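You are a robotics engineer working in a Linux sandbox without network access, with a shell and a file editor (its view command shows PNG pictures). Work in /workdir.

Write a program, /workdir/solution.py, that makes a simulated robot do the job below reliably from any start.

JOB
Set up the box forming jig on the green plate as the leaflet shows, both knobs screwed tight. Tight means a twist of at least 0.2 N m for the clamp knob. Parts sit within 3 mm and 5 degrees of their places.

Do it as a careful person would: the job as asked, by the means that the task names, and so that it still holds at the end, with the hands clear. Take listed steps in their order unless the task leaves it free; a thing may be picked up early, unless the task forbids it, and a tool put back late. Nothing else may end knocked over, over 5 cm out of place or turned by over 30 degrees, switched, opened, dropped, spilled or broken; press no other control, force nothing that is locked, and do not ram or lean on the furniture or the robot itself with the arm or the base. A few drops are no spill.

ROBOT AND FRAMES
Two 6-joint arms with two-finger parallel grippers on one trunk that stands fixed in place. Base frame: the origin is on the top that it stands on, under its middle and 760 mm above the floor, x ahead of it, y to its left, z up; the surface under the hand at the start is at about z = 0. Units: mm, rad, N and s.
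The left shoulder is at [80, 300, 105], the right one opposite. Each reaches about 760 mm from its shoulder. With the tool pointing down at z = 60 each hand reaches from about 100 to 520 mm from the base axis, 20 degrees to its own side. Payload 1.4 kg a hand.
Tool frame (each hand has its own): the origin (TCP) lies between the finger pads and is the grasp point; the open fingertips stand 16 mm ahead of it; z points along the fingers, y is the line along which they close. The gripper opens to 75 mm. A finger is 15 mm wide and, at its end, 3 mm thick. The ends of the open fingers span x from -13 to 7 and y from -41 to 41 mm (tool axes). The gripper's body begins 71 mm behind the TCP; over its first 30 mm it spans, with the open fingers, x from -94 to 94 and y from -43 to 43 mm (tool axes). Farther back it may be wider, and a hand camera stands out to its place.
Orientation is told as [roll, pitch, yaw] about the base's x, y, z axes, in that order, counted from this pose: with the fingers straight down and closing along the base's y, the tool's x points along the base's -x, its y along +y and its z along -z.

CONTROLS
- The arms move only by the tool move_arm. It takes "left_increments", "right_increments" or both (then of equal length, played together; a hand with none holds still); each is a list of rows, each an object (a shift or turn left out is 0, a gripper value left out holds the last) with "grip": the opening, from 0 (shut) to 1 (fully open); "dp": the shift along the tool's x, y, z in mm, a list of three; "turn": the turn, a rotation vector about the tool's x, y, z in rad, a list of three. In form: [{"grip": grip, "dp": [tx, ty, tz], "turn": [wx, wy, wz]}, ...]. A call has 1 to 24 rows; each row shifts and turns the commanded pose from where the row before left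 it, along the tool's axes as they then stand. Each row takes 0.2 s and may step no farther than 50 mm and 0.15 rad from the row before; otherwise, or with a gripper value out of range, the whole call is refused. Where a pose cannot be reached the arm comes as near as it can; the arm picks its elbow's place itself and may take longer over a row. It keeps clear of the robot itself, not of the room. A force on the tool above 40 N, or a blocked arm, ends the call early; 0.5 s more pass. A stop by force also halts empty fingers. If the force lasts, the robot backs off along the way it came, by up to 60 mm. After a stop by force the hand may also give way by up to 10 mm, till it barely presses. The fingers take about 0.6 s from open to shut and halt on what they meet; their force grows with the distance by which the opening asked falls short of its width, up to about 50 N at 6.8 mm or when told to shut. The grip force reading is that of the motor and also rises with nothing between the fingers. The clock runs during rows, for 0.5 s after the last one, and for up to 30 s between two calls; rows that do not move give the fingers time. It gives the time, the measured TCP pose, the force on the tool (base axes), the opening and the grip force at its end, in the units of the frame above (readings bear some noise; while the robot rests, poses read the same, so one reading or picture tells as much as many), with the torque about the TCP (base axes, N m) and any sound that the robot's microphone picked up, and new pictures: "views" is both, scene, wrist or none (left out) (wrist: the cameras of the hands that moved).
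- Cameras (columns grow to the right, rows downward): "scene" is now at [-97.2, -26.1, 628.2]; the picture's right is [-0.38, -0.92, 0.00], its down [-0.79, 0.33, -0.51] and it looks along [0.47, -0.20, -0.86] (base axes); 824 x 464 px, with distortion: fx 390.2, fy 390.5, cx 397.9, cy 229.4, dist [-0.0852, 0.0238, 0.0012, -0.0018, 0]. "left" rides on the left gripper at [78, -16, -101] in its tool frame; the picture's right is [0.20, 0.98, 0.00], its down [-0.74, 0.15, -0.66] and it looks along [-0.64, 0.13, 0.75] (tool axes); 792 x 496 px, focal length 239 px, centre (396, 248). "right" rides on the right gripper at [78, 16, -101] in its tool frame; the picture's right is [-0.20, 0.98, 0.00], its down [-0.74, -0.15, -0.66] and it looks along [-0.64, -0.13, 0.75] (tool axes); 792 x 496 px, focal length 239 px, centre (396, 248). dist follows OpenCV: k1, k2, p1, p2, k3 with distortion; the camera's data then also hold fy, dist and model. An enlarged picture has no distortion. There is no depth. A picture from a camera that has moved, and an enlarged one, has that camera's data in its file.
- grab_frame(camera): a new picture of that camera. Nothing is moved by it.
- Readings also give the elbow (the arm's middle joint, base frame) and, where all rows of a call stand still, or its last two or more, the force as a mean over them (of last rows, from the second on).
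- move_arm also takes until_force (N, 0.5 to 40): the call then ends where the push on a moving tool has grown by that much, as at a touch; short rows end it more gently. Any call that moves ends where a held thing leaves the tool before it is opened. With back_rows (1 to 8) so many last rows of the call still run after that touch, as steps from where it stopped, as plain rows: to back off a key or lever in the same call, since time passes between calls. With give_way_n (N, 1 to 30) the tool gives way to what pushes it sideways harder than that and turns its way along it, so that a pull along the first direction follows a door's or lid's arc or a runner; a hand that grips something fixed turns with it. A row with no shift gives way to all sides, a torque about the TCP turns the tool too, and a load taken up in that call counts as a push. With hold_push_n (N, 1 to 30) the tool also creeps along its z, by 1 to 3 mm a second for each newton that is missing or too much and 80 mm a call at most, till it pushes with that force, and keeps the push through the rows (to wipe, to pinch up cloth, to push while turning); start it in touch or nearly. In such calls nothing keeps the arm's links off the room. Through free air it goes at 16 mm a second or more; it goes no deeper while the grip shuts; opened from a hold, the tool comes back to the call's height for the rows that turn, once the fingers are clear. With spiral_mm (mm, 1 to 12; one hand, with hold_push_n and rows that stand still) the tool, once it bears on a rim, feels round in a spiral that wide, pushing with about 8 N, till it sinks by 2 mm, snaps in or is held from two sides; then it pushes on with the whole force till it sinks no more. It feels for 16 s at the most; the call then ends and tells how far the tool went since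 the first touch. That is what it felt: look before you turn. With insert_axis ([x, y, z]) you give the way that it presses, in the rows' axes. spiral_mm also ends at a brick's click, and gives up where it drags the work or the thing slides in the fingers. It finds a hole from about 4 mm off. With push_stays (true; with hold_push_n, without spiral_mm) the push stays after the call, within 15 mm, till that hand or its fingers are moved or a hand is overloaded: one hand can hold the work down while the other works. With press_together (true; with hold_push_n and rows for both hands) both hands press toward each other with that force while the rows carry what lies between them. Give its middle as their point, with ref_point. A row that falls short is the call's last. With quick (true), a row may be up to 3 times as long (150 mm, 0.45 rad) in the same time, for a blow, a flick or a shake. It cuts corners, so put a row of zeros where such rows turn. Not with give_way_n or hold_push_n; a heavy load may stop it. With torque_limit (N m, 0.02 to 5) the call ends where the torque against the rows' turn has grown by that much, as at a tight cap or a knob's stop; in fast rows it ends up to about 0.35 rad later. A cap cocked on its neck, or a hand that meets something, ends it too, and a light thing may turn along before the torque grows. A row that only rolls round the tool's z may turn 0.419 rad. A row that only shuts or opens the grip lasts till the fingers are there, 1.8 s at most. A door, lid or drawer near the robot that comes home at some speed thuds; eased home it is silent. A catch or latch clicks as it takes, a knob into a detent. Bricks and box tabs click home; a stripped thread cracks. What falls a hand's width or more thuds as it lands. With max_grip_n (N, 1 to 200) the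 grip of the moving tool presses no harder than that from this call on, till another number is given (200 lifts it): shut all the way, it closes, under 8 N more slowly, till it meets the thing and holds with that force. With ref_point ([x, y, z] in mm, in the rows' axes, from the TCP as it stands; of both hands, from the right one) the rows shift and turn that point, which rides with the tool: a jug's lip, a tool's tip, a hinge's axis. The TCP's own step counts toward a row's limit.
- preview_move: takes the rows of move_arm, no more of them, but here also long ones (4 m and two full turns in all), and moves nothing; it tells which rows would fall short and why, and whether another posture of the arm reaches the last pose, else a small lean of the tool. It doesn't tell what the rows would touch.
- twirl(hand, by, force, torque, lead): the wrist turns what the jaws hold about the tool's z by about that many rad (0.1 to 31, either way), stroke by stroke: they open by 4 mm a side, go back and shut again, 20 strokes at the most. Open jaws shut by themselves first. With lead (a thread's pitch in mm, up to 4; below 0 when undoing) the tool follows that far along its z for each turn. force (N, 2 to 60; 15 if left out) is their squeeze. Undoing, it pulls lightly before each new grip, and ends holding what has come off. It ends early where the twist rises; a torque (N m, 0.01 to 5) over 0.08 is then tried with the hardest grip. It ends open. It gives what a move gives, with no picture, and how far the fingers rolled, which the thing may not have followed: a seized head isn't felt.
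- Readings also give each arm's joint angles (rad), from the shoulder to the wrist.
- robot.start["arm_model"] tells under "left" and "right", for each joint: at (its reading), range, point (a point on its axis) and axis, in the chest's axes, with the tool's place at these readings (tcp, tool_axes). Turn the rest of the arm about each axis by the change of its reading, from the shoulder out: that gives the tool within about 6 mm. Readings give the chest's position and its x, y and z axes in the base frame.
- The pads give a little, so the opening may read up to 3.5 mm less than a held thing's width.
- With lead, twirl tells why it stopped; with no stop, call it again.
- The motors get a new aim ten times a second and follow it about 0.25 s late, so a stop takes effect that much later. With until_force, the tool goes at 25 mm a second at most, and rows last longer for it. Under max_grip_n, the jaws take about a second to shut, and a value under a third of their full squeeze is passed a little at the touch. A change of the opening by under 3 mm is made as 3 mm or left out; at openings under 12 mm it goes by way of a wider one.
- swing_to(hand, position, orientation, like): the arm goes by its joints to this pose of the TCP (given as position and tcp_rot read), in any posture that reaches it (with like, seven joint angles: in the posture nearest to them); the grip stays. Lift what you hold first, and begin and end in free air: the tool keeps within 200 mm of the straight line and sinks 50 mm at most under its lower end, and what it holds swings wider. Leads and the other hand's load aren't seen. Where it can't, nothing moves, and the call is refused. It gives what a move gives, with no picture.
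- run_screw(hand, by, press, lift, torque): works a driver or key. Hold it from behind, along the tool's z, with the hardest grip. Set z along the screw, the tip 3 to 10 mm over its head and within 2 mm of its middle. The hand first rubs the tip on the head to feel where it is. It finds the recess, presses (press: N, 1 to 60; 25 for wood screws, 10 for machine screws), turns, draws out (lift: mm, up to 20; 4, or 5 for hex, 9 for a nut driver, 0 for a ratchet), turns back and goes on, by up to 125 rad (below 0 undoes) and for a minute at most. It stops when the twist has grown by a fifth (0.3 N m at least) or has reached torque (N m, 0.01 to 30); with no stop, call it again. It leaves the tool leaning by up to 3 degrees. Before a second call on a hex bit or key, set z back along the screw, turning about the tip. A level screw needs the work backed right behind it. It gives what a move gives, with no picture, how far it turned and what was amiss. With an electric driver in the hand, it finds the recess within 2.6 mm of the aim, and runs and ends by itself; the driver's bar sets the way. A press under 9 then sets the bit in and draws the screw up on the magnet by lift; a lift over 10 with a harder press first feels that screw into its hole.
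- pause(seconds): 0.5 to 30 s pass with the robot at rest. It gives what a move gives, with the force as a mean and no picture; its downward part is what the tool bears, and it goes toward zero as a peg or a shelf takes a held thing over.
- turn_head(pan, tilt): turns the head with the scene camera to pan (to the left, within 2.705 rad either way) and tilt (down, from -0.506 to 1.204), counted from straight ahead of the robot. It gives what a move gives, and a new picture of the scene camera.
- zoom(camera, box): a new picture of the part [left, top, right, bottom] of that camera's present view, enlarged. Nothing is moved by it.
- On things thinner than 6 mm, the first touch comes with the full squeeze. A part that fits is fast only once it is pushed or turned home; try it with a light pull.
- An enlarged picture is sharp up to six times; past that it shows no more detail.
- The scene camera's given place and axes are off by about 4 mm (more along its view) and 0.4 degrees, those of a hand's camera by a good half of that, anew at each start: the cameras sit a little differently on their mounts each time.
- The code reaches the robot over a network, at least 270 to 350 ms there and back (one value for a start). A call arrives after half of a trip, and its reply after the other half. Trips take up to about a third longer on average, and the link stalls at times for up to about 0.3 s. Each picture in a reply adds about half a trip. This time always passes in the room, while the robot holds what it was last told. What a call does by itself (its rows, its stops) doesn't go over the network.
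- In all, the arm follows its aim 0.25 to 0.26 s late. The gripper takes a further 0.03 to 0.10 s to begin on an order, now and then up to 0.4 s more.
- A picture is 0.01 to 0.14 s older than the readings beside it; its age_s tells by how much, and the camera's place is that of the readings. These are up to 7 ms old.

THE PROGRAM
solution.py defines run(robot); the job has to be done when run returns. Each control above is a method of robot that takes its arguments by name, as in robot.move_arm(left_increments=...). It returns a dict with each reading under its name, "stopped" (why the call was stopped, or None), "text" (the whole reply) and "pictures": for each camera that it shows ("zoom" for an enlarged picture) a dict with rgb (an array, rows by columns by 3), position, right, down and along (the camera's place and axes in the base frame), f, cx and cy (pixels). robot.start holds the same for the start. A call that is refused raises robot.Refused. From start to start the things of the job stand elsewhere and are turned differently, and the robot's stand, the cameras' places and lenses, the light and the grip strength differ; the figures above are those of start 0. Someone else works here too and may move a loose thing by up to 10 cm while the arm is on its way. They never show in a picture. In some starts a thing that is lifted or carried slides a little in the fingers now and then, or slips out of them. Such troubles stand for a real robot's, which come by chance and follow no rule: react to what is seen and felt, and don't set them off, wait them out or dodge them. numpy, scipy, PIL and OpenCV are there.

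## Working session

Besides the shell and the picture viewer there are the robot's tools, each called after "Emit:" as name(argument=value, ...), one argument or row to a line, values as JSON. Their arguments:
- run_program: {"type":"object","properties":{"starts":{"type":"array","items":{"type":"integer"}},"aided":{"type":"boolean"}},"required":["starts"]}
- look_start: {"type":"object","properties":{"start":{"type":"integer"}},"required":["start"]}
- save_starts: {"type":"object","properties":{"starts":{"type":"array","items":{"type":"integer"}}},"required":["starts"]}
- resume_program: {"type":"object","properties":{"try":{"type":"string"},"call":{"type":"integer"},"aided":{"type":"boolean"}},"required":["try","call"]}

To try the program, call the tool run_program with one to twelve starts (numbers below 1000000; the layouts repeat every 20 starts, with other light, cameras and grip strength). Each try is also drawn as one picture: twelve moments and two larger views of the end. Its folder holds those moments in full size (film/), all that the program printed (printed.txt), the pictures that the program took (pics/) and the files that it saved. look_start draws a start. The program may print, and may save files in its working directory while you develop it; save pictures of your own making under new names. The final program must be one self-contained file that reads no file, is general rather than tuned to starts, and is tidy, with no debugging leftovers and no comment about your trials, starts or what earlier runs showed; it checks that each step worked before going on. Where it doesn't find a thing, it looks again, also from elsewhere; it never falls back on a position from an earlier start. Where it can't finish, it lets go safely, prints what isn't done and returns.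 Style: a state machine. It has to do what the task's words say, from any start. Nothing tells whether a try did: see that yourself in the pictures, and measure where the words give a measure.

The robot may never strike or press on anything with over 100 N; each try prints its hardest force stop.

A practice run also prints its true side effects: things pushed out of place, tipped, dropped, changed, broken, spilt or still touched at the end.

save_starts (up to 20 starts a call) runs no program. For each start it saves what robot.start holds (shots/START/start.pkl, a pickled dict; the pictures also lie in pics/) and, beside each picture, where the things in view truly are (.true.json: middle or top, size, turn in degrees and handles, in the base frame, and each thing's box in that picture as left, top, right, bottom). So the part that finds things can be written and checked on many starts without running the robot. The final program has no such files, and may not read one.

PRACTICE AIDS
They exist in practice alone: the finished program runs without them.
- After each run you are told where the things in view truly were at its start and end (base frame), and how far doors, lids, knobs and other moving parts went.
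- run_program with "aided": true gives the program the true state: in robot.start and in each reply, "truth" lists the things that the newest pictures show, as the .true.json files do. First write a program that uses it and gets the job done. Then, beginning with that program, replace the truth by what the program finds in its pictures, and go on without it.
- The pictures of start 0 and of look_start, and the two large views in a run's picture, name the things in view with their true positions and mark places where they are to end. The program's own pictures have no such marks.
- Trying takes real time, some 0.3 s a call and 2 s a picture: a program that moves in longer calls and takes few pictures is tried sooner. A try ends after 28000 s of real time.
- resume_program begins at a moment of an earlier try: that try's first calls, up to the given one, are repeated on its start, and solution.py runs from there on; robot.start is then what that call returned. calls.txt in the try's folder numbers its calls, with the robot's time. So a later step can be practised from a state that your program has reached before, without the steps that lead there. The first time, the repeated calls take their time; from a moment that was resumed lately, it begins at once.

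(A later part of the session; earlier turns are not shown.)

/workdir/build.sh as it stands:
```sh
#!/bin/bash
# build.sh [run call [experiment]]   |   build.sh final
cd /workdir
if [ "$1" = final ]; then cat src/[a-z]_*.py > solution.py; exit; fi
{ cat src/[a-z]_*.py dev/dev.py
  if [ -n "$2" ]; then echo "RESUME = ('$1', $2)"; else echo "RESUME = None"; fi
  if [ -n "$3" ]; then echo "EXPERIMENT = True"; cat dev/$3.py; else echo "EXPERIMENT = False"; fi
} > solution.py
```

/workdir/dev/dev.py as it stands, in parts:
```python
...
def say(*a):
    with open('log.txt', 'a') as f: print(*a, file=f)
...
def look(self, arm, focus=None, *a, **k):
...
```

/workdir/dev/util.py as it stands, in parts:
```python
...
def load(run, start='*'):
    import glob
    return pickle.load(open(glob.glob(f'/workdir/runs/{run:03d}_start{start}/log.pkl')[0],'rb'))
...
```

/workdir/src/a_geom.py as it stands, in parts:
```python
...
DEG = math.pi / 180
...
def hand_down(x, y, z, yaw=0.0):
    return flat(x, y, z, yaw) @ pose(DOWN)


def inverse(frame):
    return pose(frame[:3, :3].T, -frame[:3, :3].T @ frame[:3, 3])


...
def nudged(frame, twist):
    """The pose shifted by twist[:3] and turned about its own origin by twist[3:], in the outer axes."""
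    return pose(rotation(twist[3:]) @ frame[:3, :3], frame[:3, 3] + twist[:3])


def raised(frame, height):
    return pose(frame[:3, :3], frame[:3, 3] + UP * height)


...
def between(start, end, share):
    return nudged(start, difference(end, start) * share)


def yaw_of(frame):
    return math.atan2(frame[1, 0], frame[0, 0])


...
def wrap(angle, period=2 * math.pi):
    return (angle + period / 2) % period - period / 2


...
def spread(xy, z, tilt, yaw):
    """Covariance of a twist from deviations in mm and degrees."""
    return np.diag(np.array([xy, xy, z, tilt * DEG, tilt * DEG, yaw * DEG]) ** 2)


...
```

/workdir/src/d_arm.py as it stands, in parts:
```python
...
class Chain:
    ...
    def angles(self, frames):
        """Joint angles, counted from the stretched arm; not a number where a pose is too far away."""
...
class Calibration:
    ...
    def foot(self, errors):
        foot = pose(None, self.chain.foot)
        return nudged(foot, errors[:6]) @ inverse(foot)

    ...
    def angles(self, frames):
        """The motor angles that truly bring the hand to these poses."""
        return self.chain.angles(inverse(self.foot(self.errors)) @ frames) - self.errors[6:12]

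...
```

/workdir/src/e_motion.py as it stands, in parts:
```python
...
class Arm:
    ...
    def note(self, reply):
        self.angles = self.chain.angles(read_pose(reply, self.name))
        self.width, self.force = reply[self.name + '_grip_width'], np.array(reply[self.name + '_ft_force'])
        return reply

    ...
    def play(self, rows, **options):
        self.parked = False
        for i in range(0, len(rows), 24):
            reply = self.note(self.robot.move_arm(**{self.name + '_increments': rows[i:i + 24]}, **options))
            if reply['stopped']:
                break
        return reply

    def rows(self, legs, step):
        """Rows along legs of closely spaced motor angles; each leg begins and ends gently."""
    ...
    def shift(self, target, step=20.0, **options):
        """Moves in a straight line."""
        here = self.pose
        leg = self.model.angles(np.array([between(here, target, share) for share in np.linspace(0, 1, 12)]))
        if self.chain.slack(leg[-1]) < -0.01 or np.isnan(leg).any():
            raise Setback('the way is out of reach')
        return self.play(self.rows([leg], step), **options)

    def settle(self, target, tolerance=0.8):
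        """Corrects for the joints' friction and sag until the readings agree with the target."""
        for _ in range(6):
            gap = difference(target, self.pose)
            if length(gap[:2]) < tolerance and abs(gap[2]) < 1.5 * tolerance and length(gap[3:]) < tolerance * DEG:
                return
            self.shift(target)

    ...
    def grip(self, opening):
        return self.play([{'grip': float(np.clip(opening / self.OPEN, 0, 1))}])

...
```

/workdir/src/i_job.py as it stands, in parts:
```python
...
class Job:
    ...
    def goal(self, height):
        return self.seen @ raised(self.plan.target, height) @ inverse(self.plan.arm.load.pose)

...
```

Emit:
resume_program(
  try="010_start1",
  call=187,
  aided=true,
)

```text
start 1: the program ran to its end; ended at 573 s after 18 calls; force stops 0; side effects: none; picture: runs/012_start1/film.png
truly, at the start (base frame, mm): jig plate middle [290.0, -55.0, 19.0], turned -90.0 degrees; corner block middle [187.0, 241.0, 23.0], turned -76.0 degrees; corner block middle [194.0, 126.0, 23.0], turned -121.0 degrees; corner block middle [293.0, 248.0, 23.0], turned 175.0 degrees; corner block middle [286.0, 149.0, 23.0], turned -90.0 degrees; side fence middle [344.0, 185.0, 20.0], turned -90.0 degrees; side fence middle [397.0, 185.0, 20.0], turned -90.0 degrees; former block middle [362.0, -360.0, 34.0], turned 116.0 degrees; creasing stick middle [213.0, -347.0, 59.0], turned -90.0 degrees; clamp knob middle [213.0, -241.0, 19.0], turned -90.0 degrees; clamp knob middle [242.0, -289.0, 19.0], turned 123.0 degrees; front wall middle [392.0, 358.0, 20.0], turned to 13.0 degrees (shut 90.0, open 0.0); far front hook tab middle [405.0, 350.0, 12.0], turned to -0.0 degrees (shut 90.0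, open 0.0); far front hook tab middle [476.0, 292.0, 26.0], turned to 20.0 degrees (shut 90.0, open 0.0); near lid corner tab middle [393.0, 349.0, 3.0], turned to 0.0 degrees (shut 90.0, open 0.0); near lid corner tab middle [384.0, 345.0, 2.0], turned to 0.0 degrees (shut 90.0, open 0.0)
truly, at the end (base frame, mm): jig plate middle [290.0, -55.0, 19.0], turned -90.0 degrees; corner block middle [237.0, -142.0, 23.0], turned -180.0 degrees; corner block middle [342.0, -141.0, 23.0], turned -90.0 degrees; corner block middle [238.0, 32.0, 23.0], turned 90.0 degrees; corner block middle [342.0, 31.0, 23.0], turned 1.0 degrees; side fence middle [361.0, -55.0, 20.0], turned -90.0 degrees; side fence middle [220.0, -56.0, 20.0], turned -90.0 degrees; former block middle [362.0, -360.0, 34.0], turned 116.0 degrees; creasing stick middle [213.0, -347.0, 59.0], turned -90.0 degrees; clamp knob middle [219.0, -55.0, 48.0], turned -100.0 degrees; clamp knob middle [242.0, -289.0, 19.0], turned 122.0 degrees; yellow t-shirt middle [78.0, 694.0, 32.0], its own corners (two of the hem, then the upper outer ends) [[-1.0, 689.0, 1.0], [71.0, 699.0, 1.0], [127.0, 596.0, 1.0], [23.0, 771.0, 1.0]], the middle of its top edge [161.0, 672.0, 5.0], 20% lying open; jig former board middle [310.0, -295.0, 14.0], turned -90.0 degrees; jig block board middle [305.0, 185.0, 4.0], turned -90.0 degrees; jig leaflet middle [515.0, 20.0, 133.0], turned -90.0 degrees; far lid corner tab middle [251.0, 525.0, 1.0], turned to 0.0 degrees (shut 90.0, open 0.0)
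truly, parts that move: front wall turns from 90 (shut) to 0 (open) degrees: 13 at the start, 13 to 13 on the way, 13 at the end; far front hook tab turns from 90 (shut) to 0 (open) degrees: -0 at the start, -0 to -0 on the way, -0 at the end; far front hook tab turns from 90 (shut) to 0 (open) degrees: 20 at the start, 20 to 20 on the way, 20 at the end; near lid corner tab turns from 90 (shut) to 0 (open) degrees: 0 at the start, 0 to 0 on the way, 0 at the end; near lid corner tab turns from 90 (shut) to 0 (open) degrees: 0 at the start, 0 to 0 on the way, 0 at the end; far lid corner tab turns from 90 (shut) to 0 (open) degrees: 0 at the start, 0 to 0 on the way, 0 at the end
```

```bash
cd /workdir && cat $(ls -d runs/* | tail -1)/log.txt | cut -c1-320
```

```text
  v190 0.7s plate 0.84/277 C [ 0.1 -0.7 -0.4 -0.1 -0.1 -0.1] held 0.67/59 slip [-0.4  0.4  0.3  0.1  1.5 -0.3] off [-0.8  0.7 12.8 -1.1 -1.2  0.3]
hover t 339.4 [-0.3  0.2  9.7] tilt [-0.1 -0. ] yaw 50 F [-0.3, 1.9, -0.8] T [0.01, -0.03, -0.02] w 26.0 roll 1.25
push t 342.3 [0.2 0.1 7.2] tilt [-0.2 -0.3] yaw 50 F [0.5, 3.5, 5.6] T [-0.15, 0.15, -0.03] w 26.0 roll 1.25
pull t 344.4 [-0.1  0.1 12.5] tilt [ 0. -0.] yaw 50 F [0.0, -1.3, -2.4] T [0.03, -0.05, -0.02] w 26.0 roll 1.26
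hover t 347.6 [-0.1 -0.4 10.3] tilt [-0.  -0.1] yaw 50 F [0.9, 3.7, 0.8] T [-0.06, 0.01, -0.02] w 26.0 roll 1.25
push t 350.5 [0.3 0.1 7.1] tilt [-0.2 -0.3] yaw 50 F [0.2, 1.8, 6.2] T [-0.09, 0.15, 0.01] w 26.0 roll 1.25
turn 0.3 t 352.1 [ 0.4 -0.1  6.8] tilt [-0.2 -0.6] yaw 34 F [0.2, 1.3, 6.1] T [-0.24, 0.22, 0.02] w 26.0 roll 0.99
pull t 354.2 [ 0.1 -1.3  7.6] tilt [-0.  -0.1] yaw 34 F [-1.3, -2.7, -4.7] T [0.06, -0.1, 0.05] w 26.0 roll 0.98
back t 355.7 [ 0.6 -0.   6.9] tilt [-0.2 -0.4] yaw 34 F [-0.3, 0.9, 4.9] T [0.06, 0.01, 0.03] w 26.0 roll 0.98
   #202 twirl {'fingers rolled': 2.845, 'strokes': 5}
twirl t 423.4 [ 1.9 -2.8  2.9] tilt [1.  0.3] yaw -156 F [0.1, -0.5, -0.2] T [0.03, 0.01, 0.01] w 75.0 roll -2.04
[{'name': 'clamp knob', 'centre': [219.0, -55.0, 48.0], 'size': [28.0, 28.0, 21.0], 'yaw': -102.0, 'tilt': 0, 'foot_top_z': [37.0, 58.0]}, {'name': 'clamp knob', 'centre': [242.0, -289.0, 19.0], 'size': [28.0, 28.0, 21.0], 'yaw': 122.0, 'tilt': 0, 'foot_top_z': [8.0, 29.0]}]
   #203 twirl {'fingers rolled': 0.052, 'strokes': 3}
twirl t 497.3 [ 3.4 -6.6 -4.1] tilt [1.4 0.6] yaw -157 F [-0.1, 0.1, -0.5] T [-0.01, -0.02, 0.03] w 75.0 roll -2.05
[{'name': 'clamp knob', 'centre': [219.0, -55.0, 48.0], 'size': [28.0, 28.0, 21.0], 'yaw': -102.0, 'tilt': 0, 'foot_top_z': [37.0, 58.0]}, {'name': 'clamp knob', 'centre': [242.0, -289.0, 19.0], 'size': [28.0, 28.0, 21.0], 'yaw': 122.0, 'tilt': 0, 'foot_top_z': [8.0, 29.0]}]
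   #204 twirl {'fingers rolled': 0.052, 'strokes': 3}
twirl t 572.7 [ 4.9 -9.6 -9.5] tilt [2.  0.5] yaw -158 F [-1.0, -0.1, -0.4] T [0.01, 0.02, -0.04] w 74.8 roll -2.04
[{'name': 'clamp knob', 'centre': [219.0, -55.0, 48.0], 'size': [28.0, 28.0, 21.0], 'yaw': -100.0, 'tilt': 0, 'foot_top_z': [37.0, 58.0]}, {'name': 'clamp knob', 'centre': [242.0, -289.0, 19.0], 'size': [28.0, 28.0, 21.0], 'yaw': 122.0, 'tilt': 0, 'foot_top_z': [8.0, 29.0]}]
  v205 0.4s plate 0.71/228 C [ 0.2 -0.6 -0.6  0.   0.2 -0.1]
end t=573 calls 205
```

```bash
cd /workdir && python - <<'E'
p='/workdir/src/e_motion.py'; s=open(p).read()
s=s.replace('''    def settle(self, target''','''    def nudge(self, height):
        """Raises or lowers the aim; the soft joints turn what the hand cannot follow into a push."""
        return self.shift(raised(self.pose, height), 5.0)

    def orbit(self, target, turn, **options):
        """Moves to the target while it turns by this angle about the upright line through the TCP."""
        untwisted = nudged(target, [0, 0, 0, 0, 0, -turn])
        here = self.pose
        frames = [nudged(between(here, untwisted, share), [0, 0, 0, 0, 0, turn * share]) for share in np.linspace(0, 1, 30)]
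        return self.play(self.rows([self.model.angles(np.array(frames))], 20.0), **options)

    def settle(self, target''')
s=s.replace('''        self.width, self.force = reply[self.name + '_grip_width'], np.array(reply[self.name + '_ft_force'])
''','''        self.width, self.torque = reply[self.name + '_grip_width'], reply[self.name + '_wrist_torque'][2]
''')
open(p,'w').write(s)
E
cat > dev/k1.py <<'E'
def experiment(J):
    plan, arm, R = J.plan, J.plan.arm, J.robot
    arm.load.pose = arm.load.taken
    def st(tag, r=None):
        k = inverse(J.seen) @ arm.pose @ hold
        r = R.last
        say(tag, '#%d t %.1f' % (R.n, r['t']), (k[:3, 3] - plan.target[:3, 3]), 'tilt', k[:2, 2] / DEG, 'yaw %.0f' % (yaw_of(k) / DEG), 'F', r['right_ft_force'], 'T', r['right_wrist_torque'], 'w', arm.width, 'roll %.2f' % arm.angles[5])
        return k[2, 3] - plan.target[2, 3]
    hold = arm.load.pose
    arm.settle(J.goal(10), 0.5); st('hover')
    arm.nudge(-12); st('press')
    arm.orbit(nudged(arm.pose, [0, 0, 0, 0, 0, -0.7]), -0.7); st('turn')
    arm.nudge(18); z = st('pull')
    arm.nudge(-10); st('back')
    if z > 9: return
    arm.grip(42); arm.load = None; knob = plan.part; knob.pose = raised(plan.target, 5.5); plan.slot.part = knob
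    c = plan.target[:3, 3]; b = math.atan2(*(c[:2] - arm.chain.foot[:2])[::-1]); h = 5.5
    for i in range(16):
        start = J.seen @ hand_down(c[0], c[1], c[2] + h + 20.5, b + 1.4)
        arm.orbit(start, wrap(yaw_of(start) - yaw_of(arm.pose) - 2) + 2); st('wound')
        if i % 3 == 0:
            J.seen = J.bench.look(arm, knob, spread(0.3, 1.5, 0.3, 8)); start = J.seen @ hand_down(c[0], c[1], c[2] + h + 20.5, b + 1.4)
        arm.settle(start, 1.2)
        arm.grip(0); st(' shut')
        h = max(0, h - 0.45)
        r = arm.orbit(nudged(arm.pose, [0, 0, -0.45, 0, 0, -2.8]), -2.8, torque_limit=0.25); st(' stroke')
        say([(t['foot_top_z'], t['yaw']) for t in r['truth'] if 'knob' in t['name']] if 'truth' in r else '')
        if r['stopped']:
            say(r['text'][-300:])
            for j in range(4):
                arm.play([{'turn': [0, 0, 0.03]}, {}, {}]); st('  more')
            break
        arm.grip(42)
    arm.grip(42); st('open'); J.bench.look(arm, knob, spread(0.3, 1.5, 0.3, 8))
E
./build.sh 010 187 k1
```

```text
(no output)
```

Emit:
resume_program(
  try="010_start1",
  call=187,
  aided=true,
)

```text
start 1: the program ran to its end; ended at 556 s after 90 calls; force stops 0; side effects: none; picture: runs/013_start1/film.png
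truly, at the start (base frame, mm): jig plate middle [290.0, -55.0, 19.0], turned -90.0 degrees; corner block middle [187.0, 241.0, 23.0], turned -76.0 degrees; corner block middle [194.0, 126.0, 23.0], turned -121.0 degrees; corner block middle [293.0, 248.0, 23.0], turned 175.0 degrees; corner block middle [286.0, 149.0, 23.0], turned -90.0 degrees; side fence middle [344.0, 185.0, 20.0], turned -90.0 degrees; side fence middle [397.0, 185.0, 20.0], turned -90.0 degrees; former block middle [362.0, -360.0, 34.0], turned 116.0 degrees; creasing stick middle [213.0, -347.0, 59.0], turned -90.0 degrees; clamp knob middle [213.0, -241.0, 19.0], turned -90.0 degrees; clamp knob middle [242.0, -289.0, 19.0], turned 123.0 degrees; front wall middle [392.0, 358.0, 20.0], turned to 13.0 degrees (shut 90.0, open 0.0); far front hook tab middle [405.0, 350.0, 12.0], turned to -0.0 degrees (shut 90.0, open 0.0); far front hook tab middle [476.0, 292.0, 26.0], turned to 20.0 degrees (shut 90.0, open 0.0); near lid corner tab middle [393.0, 349.0, 3.0], turned to 0.0 degrees (shut 90.0, open 0.0); near lid corner tab middle [384.0, 345.0, 2.0], turned to 0.0 degrees (shut 90.0, open 0.0)
truly, at the end (base frame, mm): jig plate middle [290.0, -55.0, 19.0], turned -90.0 degrees; corner block middle [237.0, -142.0, 23.0], turned -180.0 degrees; corner block middle [342.0, -141.0, 23.0], turned -90.0 degrees; corner block middle [238.0, 32.0, 23.0], turned 90.0 degrees; corner block middle [342.0, 32.0, 23.0], turned 1.0 degrees; side fence middle [361.0, -55.0, 20.0], turned -90.0 degrees; side fence middle [220.0, -55.0, 20.0], turned -90.0 degrees; former block middle [362.0, -360.0, 34.0], turned 116.0 degrees; creasing stick middle [213.0, -347.0, 59.0], turned -90.0 degrees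; clamp knob middle [219.0, -55.0, 43.0], turned -42.0 degrees; clamp knob middle [242.0, -289.0, 19.0], turned 122.0 degrees; yellow t-shirt middle [78.0, 694.0, 32.0], its own corners (two of the hem, then the upper outer ends) [[-1.0, 689.0, 1.0], [71.0, 699.0, 1.0], [127.0, 596.0, 1.0], [23.0, 771.0, 1.0]], the middle of its top edge [161.0, 672.0, 5.0], 20% lying open; jig block board middle [305.0, 185.0, 4.0], turned -90.0 degrees; jig former board middle [310.0, -295.0, 14.0], turned -90.0 degrees; jig leaflet middle [515.0, 20.0, 133.0], turned -90.0 degrees; far lid corner tab middle [251.0, 525.0, 1.0], turned to 0.0 degrees (shut 90.0, open 0.0)
truly, parts that move: front wall turns from 90 (shut) to 0 (open) degrees: 13 at the start, 13 to 13 on the way, 13 at the end; far front hook tab turns from 90 (shut) to 0 (open) degrees: -0 at the start, -0 to -0 on the way, -0 at the end; far front hook tab turns from 90 (shut) to 0 (open) degrees: 20 at the start, 20 to 20 on the way, 20 at the end; near lid corner tab turns from 90 (shut) to 0 (open) degrees: 0 at the start, 0 to 0 on the way, 0 at the end; near lid corner tab turns from 90 (shut) to 0 (open) degrees: 0 at the start, 0 to 0 on the way, 0 at the end; far lid corner tab turns from 90 (shut) to 0 (open) degrees: 0 at the start, 0 to 0 on the way, 0 at the end
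```

```bash
cd /workdir && cat $(ls -d runs/* | tail -1)/log.txt | cut -c1-220
```

```text
hover #192 t 336.1 [-0.1  0.3  9.6] tilt [ 0.  -0.1] yaw -90 F [-1.5, -2.2, -1.0] T [0.01, 0.0, 0.02] w 26.0 roll -0.93
press #193 t 337.7 [ 0.1 -0.2  7.4] tilt [-0.1 -0.1] yaw -90 F [1.9, 1.9, 7.2] T [-0.13, 0.0, 0.03] w 26.0 roll -0.93
turn #194 t 340.1 [ 0.1 -0.   7.2] tilt [-0.2 -0.7] yaw -130 F [1.4, 0.7, 4.3] T [-0.28, 0.12, 0.09] w 26.0 roll -1.59
pull #195 t 342.0 [-0.5 -1.2  8.1] tilt [0.3 0.1] yaw -130 F [-1.6, -1.7, -6.3] T [0.32, -0.08, 0.0] w 26.0 roll -1.59
back #196 t 343.6 [-0.1 -0.3  7.6] tilt [ 0.1 -0.1] yaw -130 F [1.2, -0.3, 2.5] T [0.14, -0.1, -0.01] w 26.0 roll -1.59
wound #199 t 351.7 [0.8 0.8 4.4] tilt [ 0.2 -0. ] yaw 47 F [0.3, -0.4, -0.4] T [-0.01, -0.01, -0.04] w 42.0 roll 1.21
  v201 0.5s plate 0.83/232 C [-0.6 -0.3 -0.5 -0.1 -0.   0.1] focus 0.61/138 at [214.3 -56.4  37.9] tilt 0.1
 shut #203 t 355.6 [-0.1  0.6  6.1] tilt [ 0.1 -0.3] yaw 48 F [0.6, 1.6, 0.6] T [-0.01, 0.0, 0.02] w 26.0 roll 1.22
 stroke #204 t 361.1 [ 1.3 -0.   6.1] tilt [-0.5  0.3] yaw -112 F [1.2, 1.9, 1.1] T [-0.19, 0.08, 0.04] w 26.0 roll -1.28
[([37.0, 58.0], 95.0), ([8.0, 29.0], 122.0)]
wound #206 t 367.8 [-0.3  0.1  5.5] tilt [ 0.5 -0.4] yaw 48 F [0.2, 3.4, -0.3] T [-0.01, -0.03, -0.03] w 42.0 roll 1.21
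 shut #207 t 369.1 [-0.7  0.6  5.7] tilt [ 0.3 -0.5] yaw 48 F [0.1, 0.8, -0.8] T [-0.19, 0.06, -0.04] w 26.0 roll 1.22
 stroke #208 t 374.6 [ 1.4 -0.3  5.5] tilt [-0.5  0.6] yaw -112 F [0.9, -0.5, 0.3] T [0.11, 0.02, 0.07] w 26.0 roll -1.29
[([37.0, 58.0], -65.0), ([8.0, 29.0], 122.0)]
wound #210 t 381.3 [-0.2  1.3  6.5] tilt [ 0.4 -0.3] yaw 47 F [0.4, 2.0, 0.1] T [0.0, 0.0, -0.03] w 42.0 roll 1.20
 shut #211 t 382.6 [-0.6  0.9  6.4] tilt [ 0.5 -0.2] yaw 47 F [1.1, -0.3, -0.1] T [0.02, -0.01, -0.01] w 26.0 roll 1.21
 stroke #212 t 388.0 [1.9 0.1 6.2] tilt [-1.2  0.3] yaw -113 F [1.4, 2.2, 2.1] T [-0.22, 0.21, 0.06] w 26.0 roll -1.30
[([36.0, 57.0], 135.0), ([8.0, 29.0], 122.0)]
wound #214 t 394.8 [-1.2  0.8  3.8] tilt [ 1.  -0.5] yaw 47 F [1.0, 0.4, 0.2] T [-0.03, 0.01, -0.01] w 42.0 roll 1.21
  v216 0.5s plate 0.78/286 C [-0.1 -0.  -0.7 -0.  -0.2 -0.1] focus 0.51/142 at [214.2 -56.6  36.6] tilt 0.3
 shut #218 t 398.7 [-0.9  0.4  5.2] tilt [-0.  -0.2] yaw 48 F [0.0, -0.2, -0.1] T [-0.03, -0.01, 0.01] w 26.0 roll 1.21
 stroke #219 t 404.2 [ 0.7 -0.2  5.1] tilt [-0.5  0.4] yaw -112 F [3.4, 2.6, 0.7] T [-0.12, 0.12, 0.08] w 26.0 roll -1.29
[([36.0, 57.0], -25.0), ([8.0, 29.0], 122.0)]
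wound #221 t 411.0 [-0.7  0.7  3.3] tilt [ 0.7 -0.4] yaw 47 F [1.6, 3.0, -0.7] T [-0.01, 0.02, -0.04] w 42.0 roll 1.21
 shut #222 t 412.2 [-1.1  0.4  3.5] tilt [ 0.6 -0.5] yaw 48 F [0.7, -0.5, 0.1] T [-0.09, 0.07, -0.02] w 25.7 roll 1.21
 stroke #223 t 417.7 [ 0.5 -0.5  3.4] tilt [-0.8  0.6] yaw -112 F [0.6, -1.1, -0.3] T [0.24, 0.08, 0.07] w 25.7 roll -1.30
[([36.0, 57.0], 175.0), ([8.0, 29.0], 122.0)]
wound #225 t 424.5 [-0.2  0.5  4.1] tilt [0.5 0.1] yaw 47 F [0.6, 0.1, 1.4] T [0.01, 0.0, -0.08] w 41.8 roll 1.21
 shut #226 t 425.8 [-1.3  0.3  4.2] tilt [0.3 0.1] yaw 48 F [0.9, 0.5, -0.2] T [-0.18, 0.28, -0.01] w 25.7 roll 1.20
 stroke #227 t 431.3 [ 1.  -0.3  3.8] tilt [-0.3  0.1] yaw -112 F [2.7, 2.6, 2.1] T [-0.19, 0.08, 0.03] w 25.7 roll -1.29
[([35.0, 56.0], 14.0), ([8.0, 29.0], 122.0)]
wound #229 t 438.0 [-1.6  0.3  3. ] tilt [ 0.4 -0.4] yaw 48 F [-0.8, -2.2, -0.7] T [0.05, 0.01, -0.06] w 41.8 roll 1.21
  v231 0.5s plate 0.83/286 C [-0.2 -0.3 -0.1 -0.1  0.   0.1] focus 0.30/140 at [214.2 -56.6  36.6] tilt 0.3
 shut #233 t 442.0 [-0.4  0.7  4.3] tilt [ 0.2 -0.4] yaw 48 F [-0.1, 0.3, 1.1] T [0.11, 0.01, 0.01] w 25.7 roll 1.21
 stroke #234 t 447.4 [ 1.5 -0.3  4.3] tilt [-0.9  0.5] yaw -112 F [2.5, 2.8, 1.0] T [-0.15, 0.07, 0.06] w 25.7 roll -1.30
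[([35.0, 56.0], -146.0), ([8.0, 29.0], 122.0)]
wound #236 t 454.0 [0.1 2.1 2.9] tilt [ 0.5 -0.4] yaw 47 F [1.4, 2.7, -0.3] T [-0.05, -0.03, -0.06] w 41.8 roll 1.21
 shut #238 t 456.4 [-0.3  0.   3.2] tilt [ 0.2 -0.1] yaw 48 F [0.1, 1.0, 0.0] T [-0.1, 0.07, -0.01] w 26.0 roll 1.22
 stroke #239 t 461.8 [ 1.5 -0.3  2.8] tilt [-0.6  0.1] yaw -112 F [3.8, 6.3, 2.1] T [-0.58, 0.12, 0.11] w 25.7 roll -1.29
[([34.0, 55.0], 55.0), ([8.0, 29.0], 122.0)]
wound #241 t 468.6 [-0.5  0.7  2.8] tilt [ 0.6 -0.4] yaw 48 F [1.3, 2.5, 0.3] T [0.0, -0.03, -0.03] w 41.8 roll 1.22
 shut #242 t 470.6 [-1.   0.9  3.3] tilt [ 0.5 -0.7] yaw 48 F [1.9, 0.4, 0.4] T [-0.07, 0.06, -0.02] w 26.0 roll 1.22
 stroke #243 t 476.1 [ 1.4 -0.3  3.2] tilt [-1.   0.7] yaw -112 F [0.4, -0.5, 0.1] T [0.27, -0.15, 0.0] w 26.0 roll -1.29
[([34.0, 55.0], -104.0), ([8.0, 29.0], 122.0)]
wound #245 t 482.9 [-0.3  1.3  1.7] tilt [ 0.3 -0.6] yaw 47 F [-2.0, -1.9, 0.1] T [-0.05, -0.04, -0.05] w 41.8 roll 1.20
  v247 0.5s plate 0.83/277 C [ 0.4 -0.4 -0.5  0.1 -0.  -0.1] focus 0.61/139 at [214.2 -56.6  33.9] tilt 0.3
 shut #250 t 487.9 [-0.6  0.3  3.2] tilt [ 0.  -0.2] yaw 48 F [-0.1, 0.2, 0.0] T [-0.15, 0.1, -0.04] w 25.7 roll 1.22
 stroke #251 t 493.3 [0.2 0.  2.8] tilt [-0.   0.3] yaw -112 F [1.6, 0.8, 0.1] T [0.2, -0.01, 0.04] w 25.7 roll -1.28
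[([33.0, 54.0], 97.0), ([8.0, 29.0], 122.0)]
wound #253 t 499.9 [0.1 0.3 1.5] tilt [0.1 0. ] yaw 47 F [-0.1, -2.3, 0.6] T [0.04, 0.04, -0.04] w 41.8 roll 1.19
 shut #255 t 502.8 [-0.2 -0.2  1.4] tilt [0.3 0.1] yaw 48 F [1.0, 1.3, 0.8] T [-0.11, 0.12, -0.04] w 26.0 roll 1.22
 stroke #256 t 508.2 [0.  0.3 1.1] tilt [-0.4 -0. ] yaw -112 F [3.7, 4.8, 0.2] T [-0.47, 0.02, 0.09] w 26.0 roll -1.28
[([33.0, 54.0], -62.0), ([8.0, 29.0], 122.0)]
wound #258 t 515.1 [0.  0.7 1.9] tilt [ 0.3 -0.1] yaw 47 F [0.2, -0.2, -1.0] T [0.02, -0.04, -0.02] w 42.0 roll 1.21
 shut #259 t 516.4 [-0.6  0.2  2.2] tilt [ 0.3 -0.2] yaw 47 F [0.6, -0.8, 0.2] T [-0.14, 0.07, -0.03] w 26.0 roll 1.21
 stroke #260 t 521.9 [-0.6  0.3  1.8] tilt [-0.4  0.5] yaw -112 F [-1.0, 0.2, -0.3] T [0.41, -0.15, 0.03] w 26.0 roll -1.29
[([32.0, 53.0], 139.0), ([8.0, 29.0], 122.0)]
wound #262 t 528.8 [ 0.3 -0.2  1.3] tilt [ 0.1 -0.2] yaw 47 F [-1.6, -2.6, -1.0] T [0.03, -0.03, -0.06] w 42.0 roll 1.20
  v264 0.6s plate 0.84/234 C [ 0.1 -0.5 -0.2 -0.  -0.  -0. ] focus 0.54/140 at [214.3 -56.8  32.6] tilt 0.3
 shut #265 t 531.6 [0.1 0.1 1. ] tilt [ 0.1 -0.2] yaw 47 F [0.1, 1.0, -0.1] T [-0.05, 0.08, 0.03] w 26.0 roll 1.21
 stroke #266 t 537.1 [-0.4  0.6  0.9] tilt [-0.2  0.2] yaw -112 F [1.1, -0.3, 0.6] T [0.51, -0.04, 0.13] w 26.0 roll -1.29
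[([32.0, 53.0], -19.0), ([8.0, 29.0], 122.0)]
wound #268 t 543.9 [0.3 0.5 1.3] tilt [ 0.3 -0.2] yaw 47 F [0.3, -1.0, 0.2] T [-0.02, 0.01, -0.04] w 42.0 roll 1.20
 shut #269 t 545.1 [-0.2  0.2  1.2] tilt [ 0.4 -0.1] yaw 47 F [1.0, -0.2, 0.4] T [-0.09, 0.04, -0.06] w 26.0 roll 1.20
   #270 move_arm {'stopped': 'stopped in row 4 (right hand): the torque grew by the amount asked; the commanded pose is now the measured one', 'stopped in row 4 (right hand)': 'the torque grew by the amount asked; the co
 stroke #270 t 547.6 [ 0.5 -0.3  1.2] tilt [ 0.1 -0.1] yaw 27 F [0.5, 2.4, 1.1] T [-0.01, -0.26, -0.05] w 26.0 roll 0.87
[([32.0, 53.0], -39.0), ([8.0, 29.0], 122.0)]
ht joints allow a turn about the tool's z of: [3.142, -1.047]
chest position: [0.1, 0.1, 105.0]
chest axes: [[1.0, 0.0, 0.0], [0.0, 1.0, 0.0], [0.0, 0.0, 1.0]]
head pan, tilt: [-0.3, 0.998]
stopped in row 4 (right hand): the torque grew by the amount asked; the commanded pose is now the measured one
  more #271 t 549.1 [ 0.3 -0.6  1.1] tilt [ 0.2 -0. ] yaw 27 F [0.2, -1.1, -0.1] T [-0.04, 0.04, 0.06] w 26.0 roll 0.87
  more #272 t 550.6 [ 0.6 -0.8  1.2] tilt [ 0.2 -0. ] yaw 26 F [1.2, -0.8, 0.8] T [-0.24, 0.23, 0.18] w 26.0 roll 0.86
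  more #273 t 552.0 [ 0.6 -0.8  1.2] tilt [0.1 0. ] yaw 25 F [0.6, -1.5, 0.5] T [-0.23, 0.25, 0.19] w 26.0 roll 0.84
  more #274 t 553.5 [ 0.5 -0.8  1.2] tilt [ 0.1 -0.1] yaw 23 F [0.7, -1.5, -0.4] T [-0.2, 0.3, 0.24] w 26.0 roll 0.81
open #275 t 554.8 [-0.5 -1.1  1.2] tilt [ 0.1 -0.1] yaw 21 F [-1.1, -2.1, -0.8] T [0.0, -0.01, 0.03] w 42.0 roll 0.78
  v277 0.5s plate 0.76/225 C [ 0.5 -0.7 -0.3 -0.1 -0.1 -0.3] focus 0.56/140 at [214.4 -56.7  32.5] tilt 0.4
end t=555 calls 277
```

```bash
cd /workdir && cat > dev/k2.py <<'E'
def go(R):
    for j in range(22):
        r = R.move_arm(right_increments=[{'turn': [0, 0, 0.03]}, {}, {}, {}], views='wrist' if j % 3 == 0 else 'none')
        print(j, r['right_tcp_rot'][2], r['right_wrist_torque'][2], r['right_grip_width'], r['right_position'], r['stopped'], [(t['name'][:9], t['yaw']) for t in r.get('truth', []) if j % 3 == 0 and (t['name'] == 'jig plate' or 'knob' in t['name'] and t['centre'][2] > 30)], {k: v for k, v in r.items() if 'sound' in k or 'hear' in k or 'mean' in k and 'right' in k and j == 0}, file=open('log.txt', 'a'))
def run(robot): go(robot)
E
cp dev/k2.py solution.py
```

```text
(no output)
```

Emit:
resume_program(
  try="013_start1",
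  call=270,
  aided=true,
)

```text
start 1: the program ran to its end; ended at 586 s after 22 calls; force stops 0; side effects: jig knob is still touched; picture: runs/014_start1/film.png
truly, at the start (base frame, mm): jig plate middle [290.0, -55.0, 19.0], turned -90.0 degrees; corner block middle [187.0, 241.0, 23.0], turned -76.0 degrees; corner block middle [194.0, 126.0, 23.0], turned -121.0 degrees; corner block middle [293.0, 248.0, 23.0], turned 175.0 degrees; corner block middle [286.0, 149.0, 23.0], turned -90.0 degrees; side fence middle [344.0, 185.0, 20.0], turned -90.0 degrees; side fence middle [397.0, 185.0, 20.0], turned -90.0 degrees; former block middle [362.0, -360.0, 34.0], turned 116.0 degrees; creasing stick middle [213.0, -347.0, 59.0], turned -90.0 degrees; clamp knob middle [213.0, -241.0, 19.0], turned -90.0 degrees; clamp knob middle [242.0, -289.0, 19.0], turned 123.0 degrees; front wall middle [392.0, 358.0, 20.0], turned to 13.0 degrees (shut 90.0, open 0.0); far front hook tab middle [405.0, 350.0, 12.0], turned to -0.0 degrees (shut 90.0, open 0.0); far front hook tab middle [476.0, 292.0, 26.0], turned to 20.0 degrees (shut 90.0, open 0.0); near lid corner tab middle [393.0, 349.0, 3.0], turned to 0.0 degrees (shut 90.0, open 0.0); near lid corner tab middle [384.0, 345.0, 2.0], turned to 0.0 degrees (shut 90.0, open 0.0)
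truly, at the end (base frame, mm): jig plate middle [290.0, -55.0, 19.0], turned -90.0 degrees; corner block middle [237.0, -142.0, 23.0], turned -180.0 degrees; corner block middle [342.0, -141.0, 23.0], turned -90.0 degrees; corner block middle [238.0, 32.0, 23.0], turned 90.0 degrees; corner block middle [342.0, 32.0, 23.0], turned 0.0 degrees; side fence middle [361.0, -55.0, 20.0], turned -90.0 degrees; side fence middle [220.0, -55.0, 20.0], turned -90.0 degrees; former block middle [362.0, -360.0, 34.0], turned 116.0 degrees; clamp knob middle [219.0, -55.0, 43.0], turned -60.0 degrees; clamp knob middle [242.0, -289.0, 19.0], turned 122.0 degrees; yellow t-shirt middle [78.0, 694.0, 32.0], its own corners (two of the hem, then the upper outer ends) [[-1.0, 689.0, 1.0], [71.0, 699.0, 1.0], [127.0, 596.0, 1.0], [23.0, 771.0, 1.0]], the middle of its top edge [161.0, 672.0, 5.0], 20% lying open; jig block board middle [305.0, 185.0, 4.0], turned -90.0 degrees; jig former board middle [310.0, -295.0, 14.0], turned -90.0 degrees; jig leaflet middle [515.0, 20.0, 133.0], turned -90.0 degrees; far lid corner tab middle [251.0, 525.0, 1.0], turned to 0.0 degrees (shut 90.0, open 0.0); far lid corner tab middle [269.0, 531.0, 4.0], turned to 0.0 degrees (shut 90.0, open 0.0)
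truly, parts that move: front wall turns from 90 (shut) to 0 (open) degrees: 13 at the start, 13 to 13 on the way, 13 at the end; far front hook tab turns from 90 (shut) to 0 (open) degrees: -0 at the start, -0 to -0 on the way, -0 at the end; far front hook tab turns from 90 (shut) to 0 (open) degrees: 20 at the start, 20 to 20 on the way, 20 at the end; near lid corner tab turns from 90 (shut) to 0 (open) degrees: 0 at the start, 0 to 0 on the way, 0 at the end; near lid corner tab turns from 90 (shut) to 0 (open) degrees: 0 at the start, 0 to 0 on the way, 0 at the end; far lid corner tab turns from 90 (shut) to 0 (open) degrees: 0 at the start, 0 to 0 on the way, 0 at the end; far lid corner tab turns from 90 (shut) to 0 (open) degrees: 0 at the start, 0 to 0 on the way, 0 at the end; far lid corner tab turns from 90 (shut) to 0 (open) degrees: 0 at the start, 0 to 0 on the way, 0 at the end
```

```bash
cd /workdir && cat $(ls -d runs/* | tail -1)/log.txt | cut -c1-220
```

```text
0 1.974 0.09 26.0 [215.0, -57.3, 59.8] None [('jig plate', -90.0), ('clamp kno', -39.0)] {'right_mean force': [-0.61, -1.39, -0.14]}
1 1.962 0.21 26.0 [215.2, -57.4, 59.8] None [] {}
2 1.936 0.24 26.0 [215.2, -57.4, 59.8] None [] {}
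3 1.911 0.27 26.0 [215.2, -57.4, 59.8] None [('jig plate', -90.0), ('clamp kno', -42.0)] {}
4 1.881 0.25 26.0 [215.1, -57.3, 59.8] None [] {}
5 1.851 0.27 26.0 [215.1, -57.2, 59.8] None [] {}
6 1.825 0.34 26.0 [215.0, -57.1, 59.8] None [('jig plate', -90.0), ('clamp kno', -46.0)] {}
7 1.798 0.3 26.0 [214.9, -57.0, 59.8] None [] {}
8 1.768 0.29 26.0 [214.9, -56.9, 59.8] None [] {}
9 1.733 0.36 26.0 [214.8, -56.7, 59.8] None [('jig plate', -90.0), ('clamp kno', -49.0)] {}
10 1.71 0.35 25.7 [214.6, -56.3, 59.7] None [] {}
11 1.67 0.22 26.0 [214.7, -56.0, 59.9] None [] {}
12 1.646 0.32 25.7 [214.4, -55.6, 59.8] None [('jig plate', -90.0), ('clamp kno', -50.0)] {}
13 1.618 0.32 25.7 [214.5, -55.4, 59.7] None [] {}
14 1.593 0.34 25.7 [214.5, -55.5, 59.8] None [] {}
15 1.562 0.4 25.7 [214.6, -55.2, 59.8] None [('jig plate', -90.0), ('clamp kno', -52.0)] {}
16 1.534 0.39 25.7 [214.5, -55.2, 59.8] None [] {}
17 1.508 0.45 25.7 [214.6, -55.1, 59.8] None [] {}
18 1.482 0.47 25.7 [214.5, -55.2, 59.8] None [('jig plate', -90.0), ('clamp kno', -56.0)] {}
19 1.454 0.49 25.7 [214.8, -54.8, 60.0] None [] {}
20 1.422 0.49 25.7 [214.8, -54.7, 60.0] None [] {}
21 1.396 0.5 25.7 [214.8, -54.7, 60.0] None [('jig plate', -90.0), ('clamp kno', -60.0)] {}
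```

```bash
cd /workdir && sed -i "s/range(22)/range(24)/; s/0, 0, 0.03/0, 0, 0.07/; s/{k: v for k, v in r.items() if 'sound' in k or 'hear' in k or 'mean' in k and 'right' in k and j == 0}/[k for k in r if not k.startswith(('left', 'right', 'chest', 'head', 't', 'pic', 'stopped'))]/" dev/k2.py && cp dev/k2.py solution.py
```

```text
(no output)
```

Emit:
resume_program(
  try="013_start1",
  call=270,
  aided=true,
)

```text
start 1: the program ran to its end; ended at 590 s after 24 calls; force stops 0; side effects: jig knob is still touched; picture: runs/015_start1/film.png
truly, at the start (base frame, mm): jig plate middle [290.0, -55.0, 19.0], turned -90.0 degrees; corner block middle [187.0, 241.0, 23.0], turned -76.0 degrees; corner block middle [194.0, 126.0, 23.0], turned -121.0 degrees; corner block middle [293.0, 248.0, 23.0], turned 175.0 degrees; corner block middle [286.0, 149.0, 23.0], turned -90.0 degrees; side fence middle [344.0, 185.0, 20.0], turned -90.0 degrees; side fence middle [397.0, 185.0, 20.0], turned -90.0 degrees; former block middle [362.0, -360.0, 34.0], turned 116.0 degrees; creasing stick middle [213.0, -347.0, 59.0], turned -90.0 degrees; clamp knob middle [213.0, -241.0, 19.0], turned -90.0 degrees; clamp knob middle [242.0, -289.0, 19.0], turned 123.0 degrees; front wall middle [392.0, 358.0, 20.0], turned to 13.0 degrees (shut 90.0, open 0.0); far front hook tab middle [405.0, 350.0, 12.0], turned to -0.0 degrees (shut 90.0, open 0.0); far front hook tab middle [476.0, 292.0, 26.0], turned to 20.0 degrees (shut 90.0, open 0.0); near lid corner tab middle [393.0, 349.0, 3.0], turned to 0.0 degrees (shut 90.0, open 0.0); near lid corner tab middle [384.0, 345.0, 2.0], turned to 0.0 degrees (shut 90.0, open 0.0)
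truly, at the end (base frame, mm): jig plate middle [290.0, -55.0, 19.0], turned -90.0 degrees; corner block middle [237.0, -142.0, 23.0], turned -180.0 degrees; corner block middle [342.0, -141.0, 23.0], turned -90.0 degrees; corner block middle [238.0, 32.0, 23.0], turned 90.0 degrees; corner block middle [342.0, 32.0, 23.0], turned 0.0 degrees; side fence middle [361.0, -55.0, 20.0], turned -90.0 degrees; side fence middle [220.0, -55.0, 20.0], turned -90.0 degrees; former block middle [362.0, -360.0, 34.0], turned 116.0 degrees; creasing stick middle [213.0, -347.0, 59.0], turned -90.0 degrees; clamp knob middle [219.0, -55.0, 42.0], turned -75.0 degrees; clamp knob middle [242.0, -289.0, 19.0], turned 122.0 degrees; yellow t-shirt middle [78.0, 694.0, 32.0], its own corners (two of the hem, then the upper outer ends) [[-1.0, 689.0, 1.0], [71.0, 699.0, 1.0], [127.0, 596.0, 1.0], [23.0, 771.0, 1.0]], the middle of its top edge [161.0, 672.0, 5.0], 20% lying open; jig block board middle [305.0, 185.0, 4.0], turned -90.0 degrees; jig former board middle [310.0, -295.0, 14.0], turned -90.0 degrees; jig leaflet middle [515.0, 20.0, 133.0], turned -90.0 degrees; far lid corner tab middle [251.0, 525.0, 1.0], turned to 0.0 degrees (shut 90.0, open 0.0)
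truly, parts that move: front wall turns from 90 (shut) to 0 (open) degrees: 13 at the start, 13 to 13 on the way, 13 at the end; far front hook tab turns from 90 (shut) to 0 (open) degrees: -0 at the start, -0 to -0 on the way, -0 at the end; far front hook tab turns from 90 (shut) to 0 (open) degrees: 20 at the start, 20 to 20 on the way, 20 at the end; near lid corner tab turns from 90 (shut) to 0 (open) degrees: 0 at the start, 0 to 0 on the way, 0 at the end; near lid corner tab turns from 90 (shut) to 0 (open) degrees: 0 at the start, 0 to 0 on the way, 0 at the end; far lid corner tab turns from 90 (shut) to 0 (open) degrees: 0 at the start, 0 to 0 on the way, 0 at the end
```

```bash
cd /workdir && cat $(ls -d runs/* | tail -1)/log.txt | cut -c1-220
```

```text
0 1.951 0.17 26.0 [215.2, -57.4, 59.8] None [('jig plate', -90.0), ('clamp kno', -40.0)] []
1 1.888 0.25 26.0 [215.1, -57.3, 59.8] None [] []
2 1.826 0.27 26.0 [215.1, -57.1, 59.8] None [] []
3 1.757 0.36 26.0 [215.0, -57.0, 59.8] None [('jig plate', -90.0), ('clamp kno', -50.0)] []
4 1.683 0.33 25.7 [214.5, -55.9, 59.7] None [] []
5 1.616 0.32 25.7 [214.4, -55.1, 59.5] None [] []
6 1.557 0.43 25.7 [214.5, -54.9, 59.6] None [('jig plate', -90.0), ('clamp kno', -53.0)] []
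7 1.491 0.41 25.7 [214.6, -54.7, 59.6] None [] []
8 1.422 0.5 25.7 [214.6, -54.8, 59.9] None [] []
9 1.365 0.53 25.7 [214.7, -54.8, 59.9] None [('jig plate', -90.0), ('clamp kno', -62.0)] []
10 1.293 0.58 25.7 [214.9, -54.4, 60.0] None [] []
11 1.232 0.63 26.0 [215.0, -54.4, 60.0] None [] []
12 1.159 0.65 25.7 [215.4, -54.0, 60.1] None [('jig plate', -90.0), ('clamp kno', -70.0)] []
13 1.079 0.51 26.0 [215.6, -54.2, 60.0] None [] []
14 0.998 0.46 26.0 [215.7, -54.2, 60.0] None [] []
15 0.913 0.35 26.0 [215.8, -53.4, 59.8] None [('jig plate', -90.0), ('clamp kno', -71.0)] []
16 0.852 0.42 25.7 [216.0, -53.2, 59.8] None [] []
17 0.799 0.54 25.7 [216.3, -53.0, 59.8] None [] []
18 0.74 0.63 26.0 [216.3, -53.1, 60.0] None [('jig plate', -90.0), ('clamp kno', -73.0)] []
19 0.667 0.6 26.0 [216.5, -53.0, 60.0] None [] []
20 0.581 0.46 26.0 [216.4, -53.2, 60.0] None [] []
21 0.498 0.41 26.0 [216.6, -53.0, 60.0] None [('jig plate', -90.0), ('clamp kno', -74.0)] []
22 0.424 0.33 25.7 [217.1, -53.1, 59.9] None [] []
23 0.368 0.44 25.7 [217.3, -53.1, 59.9] None [] []
```

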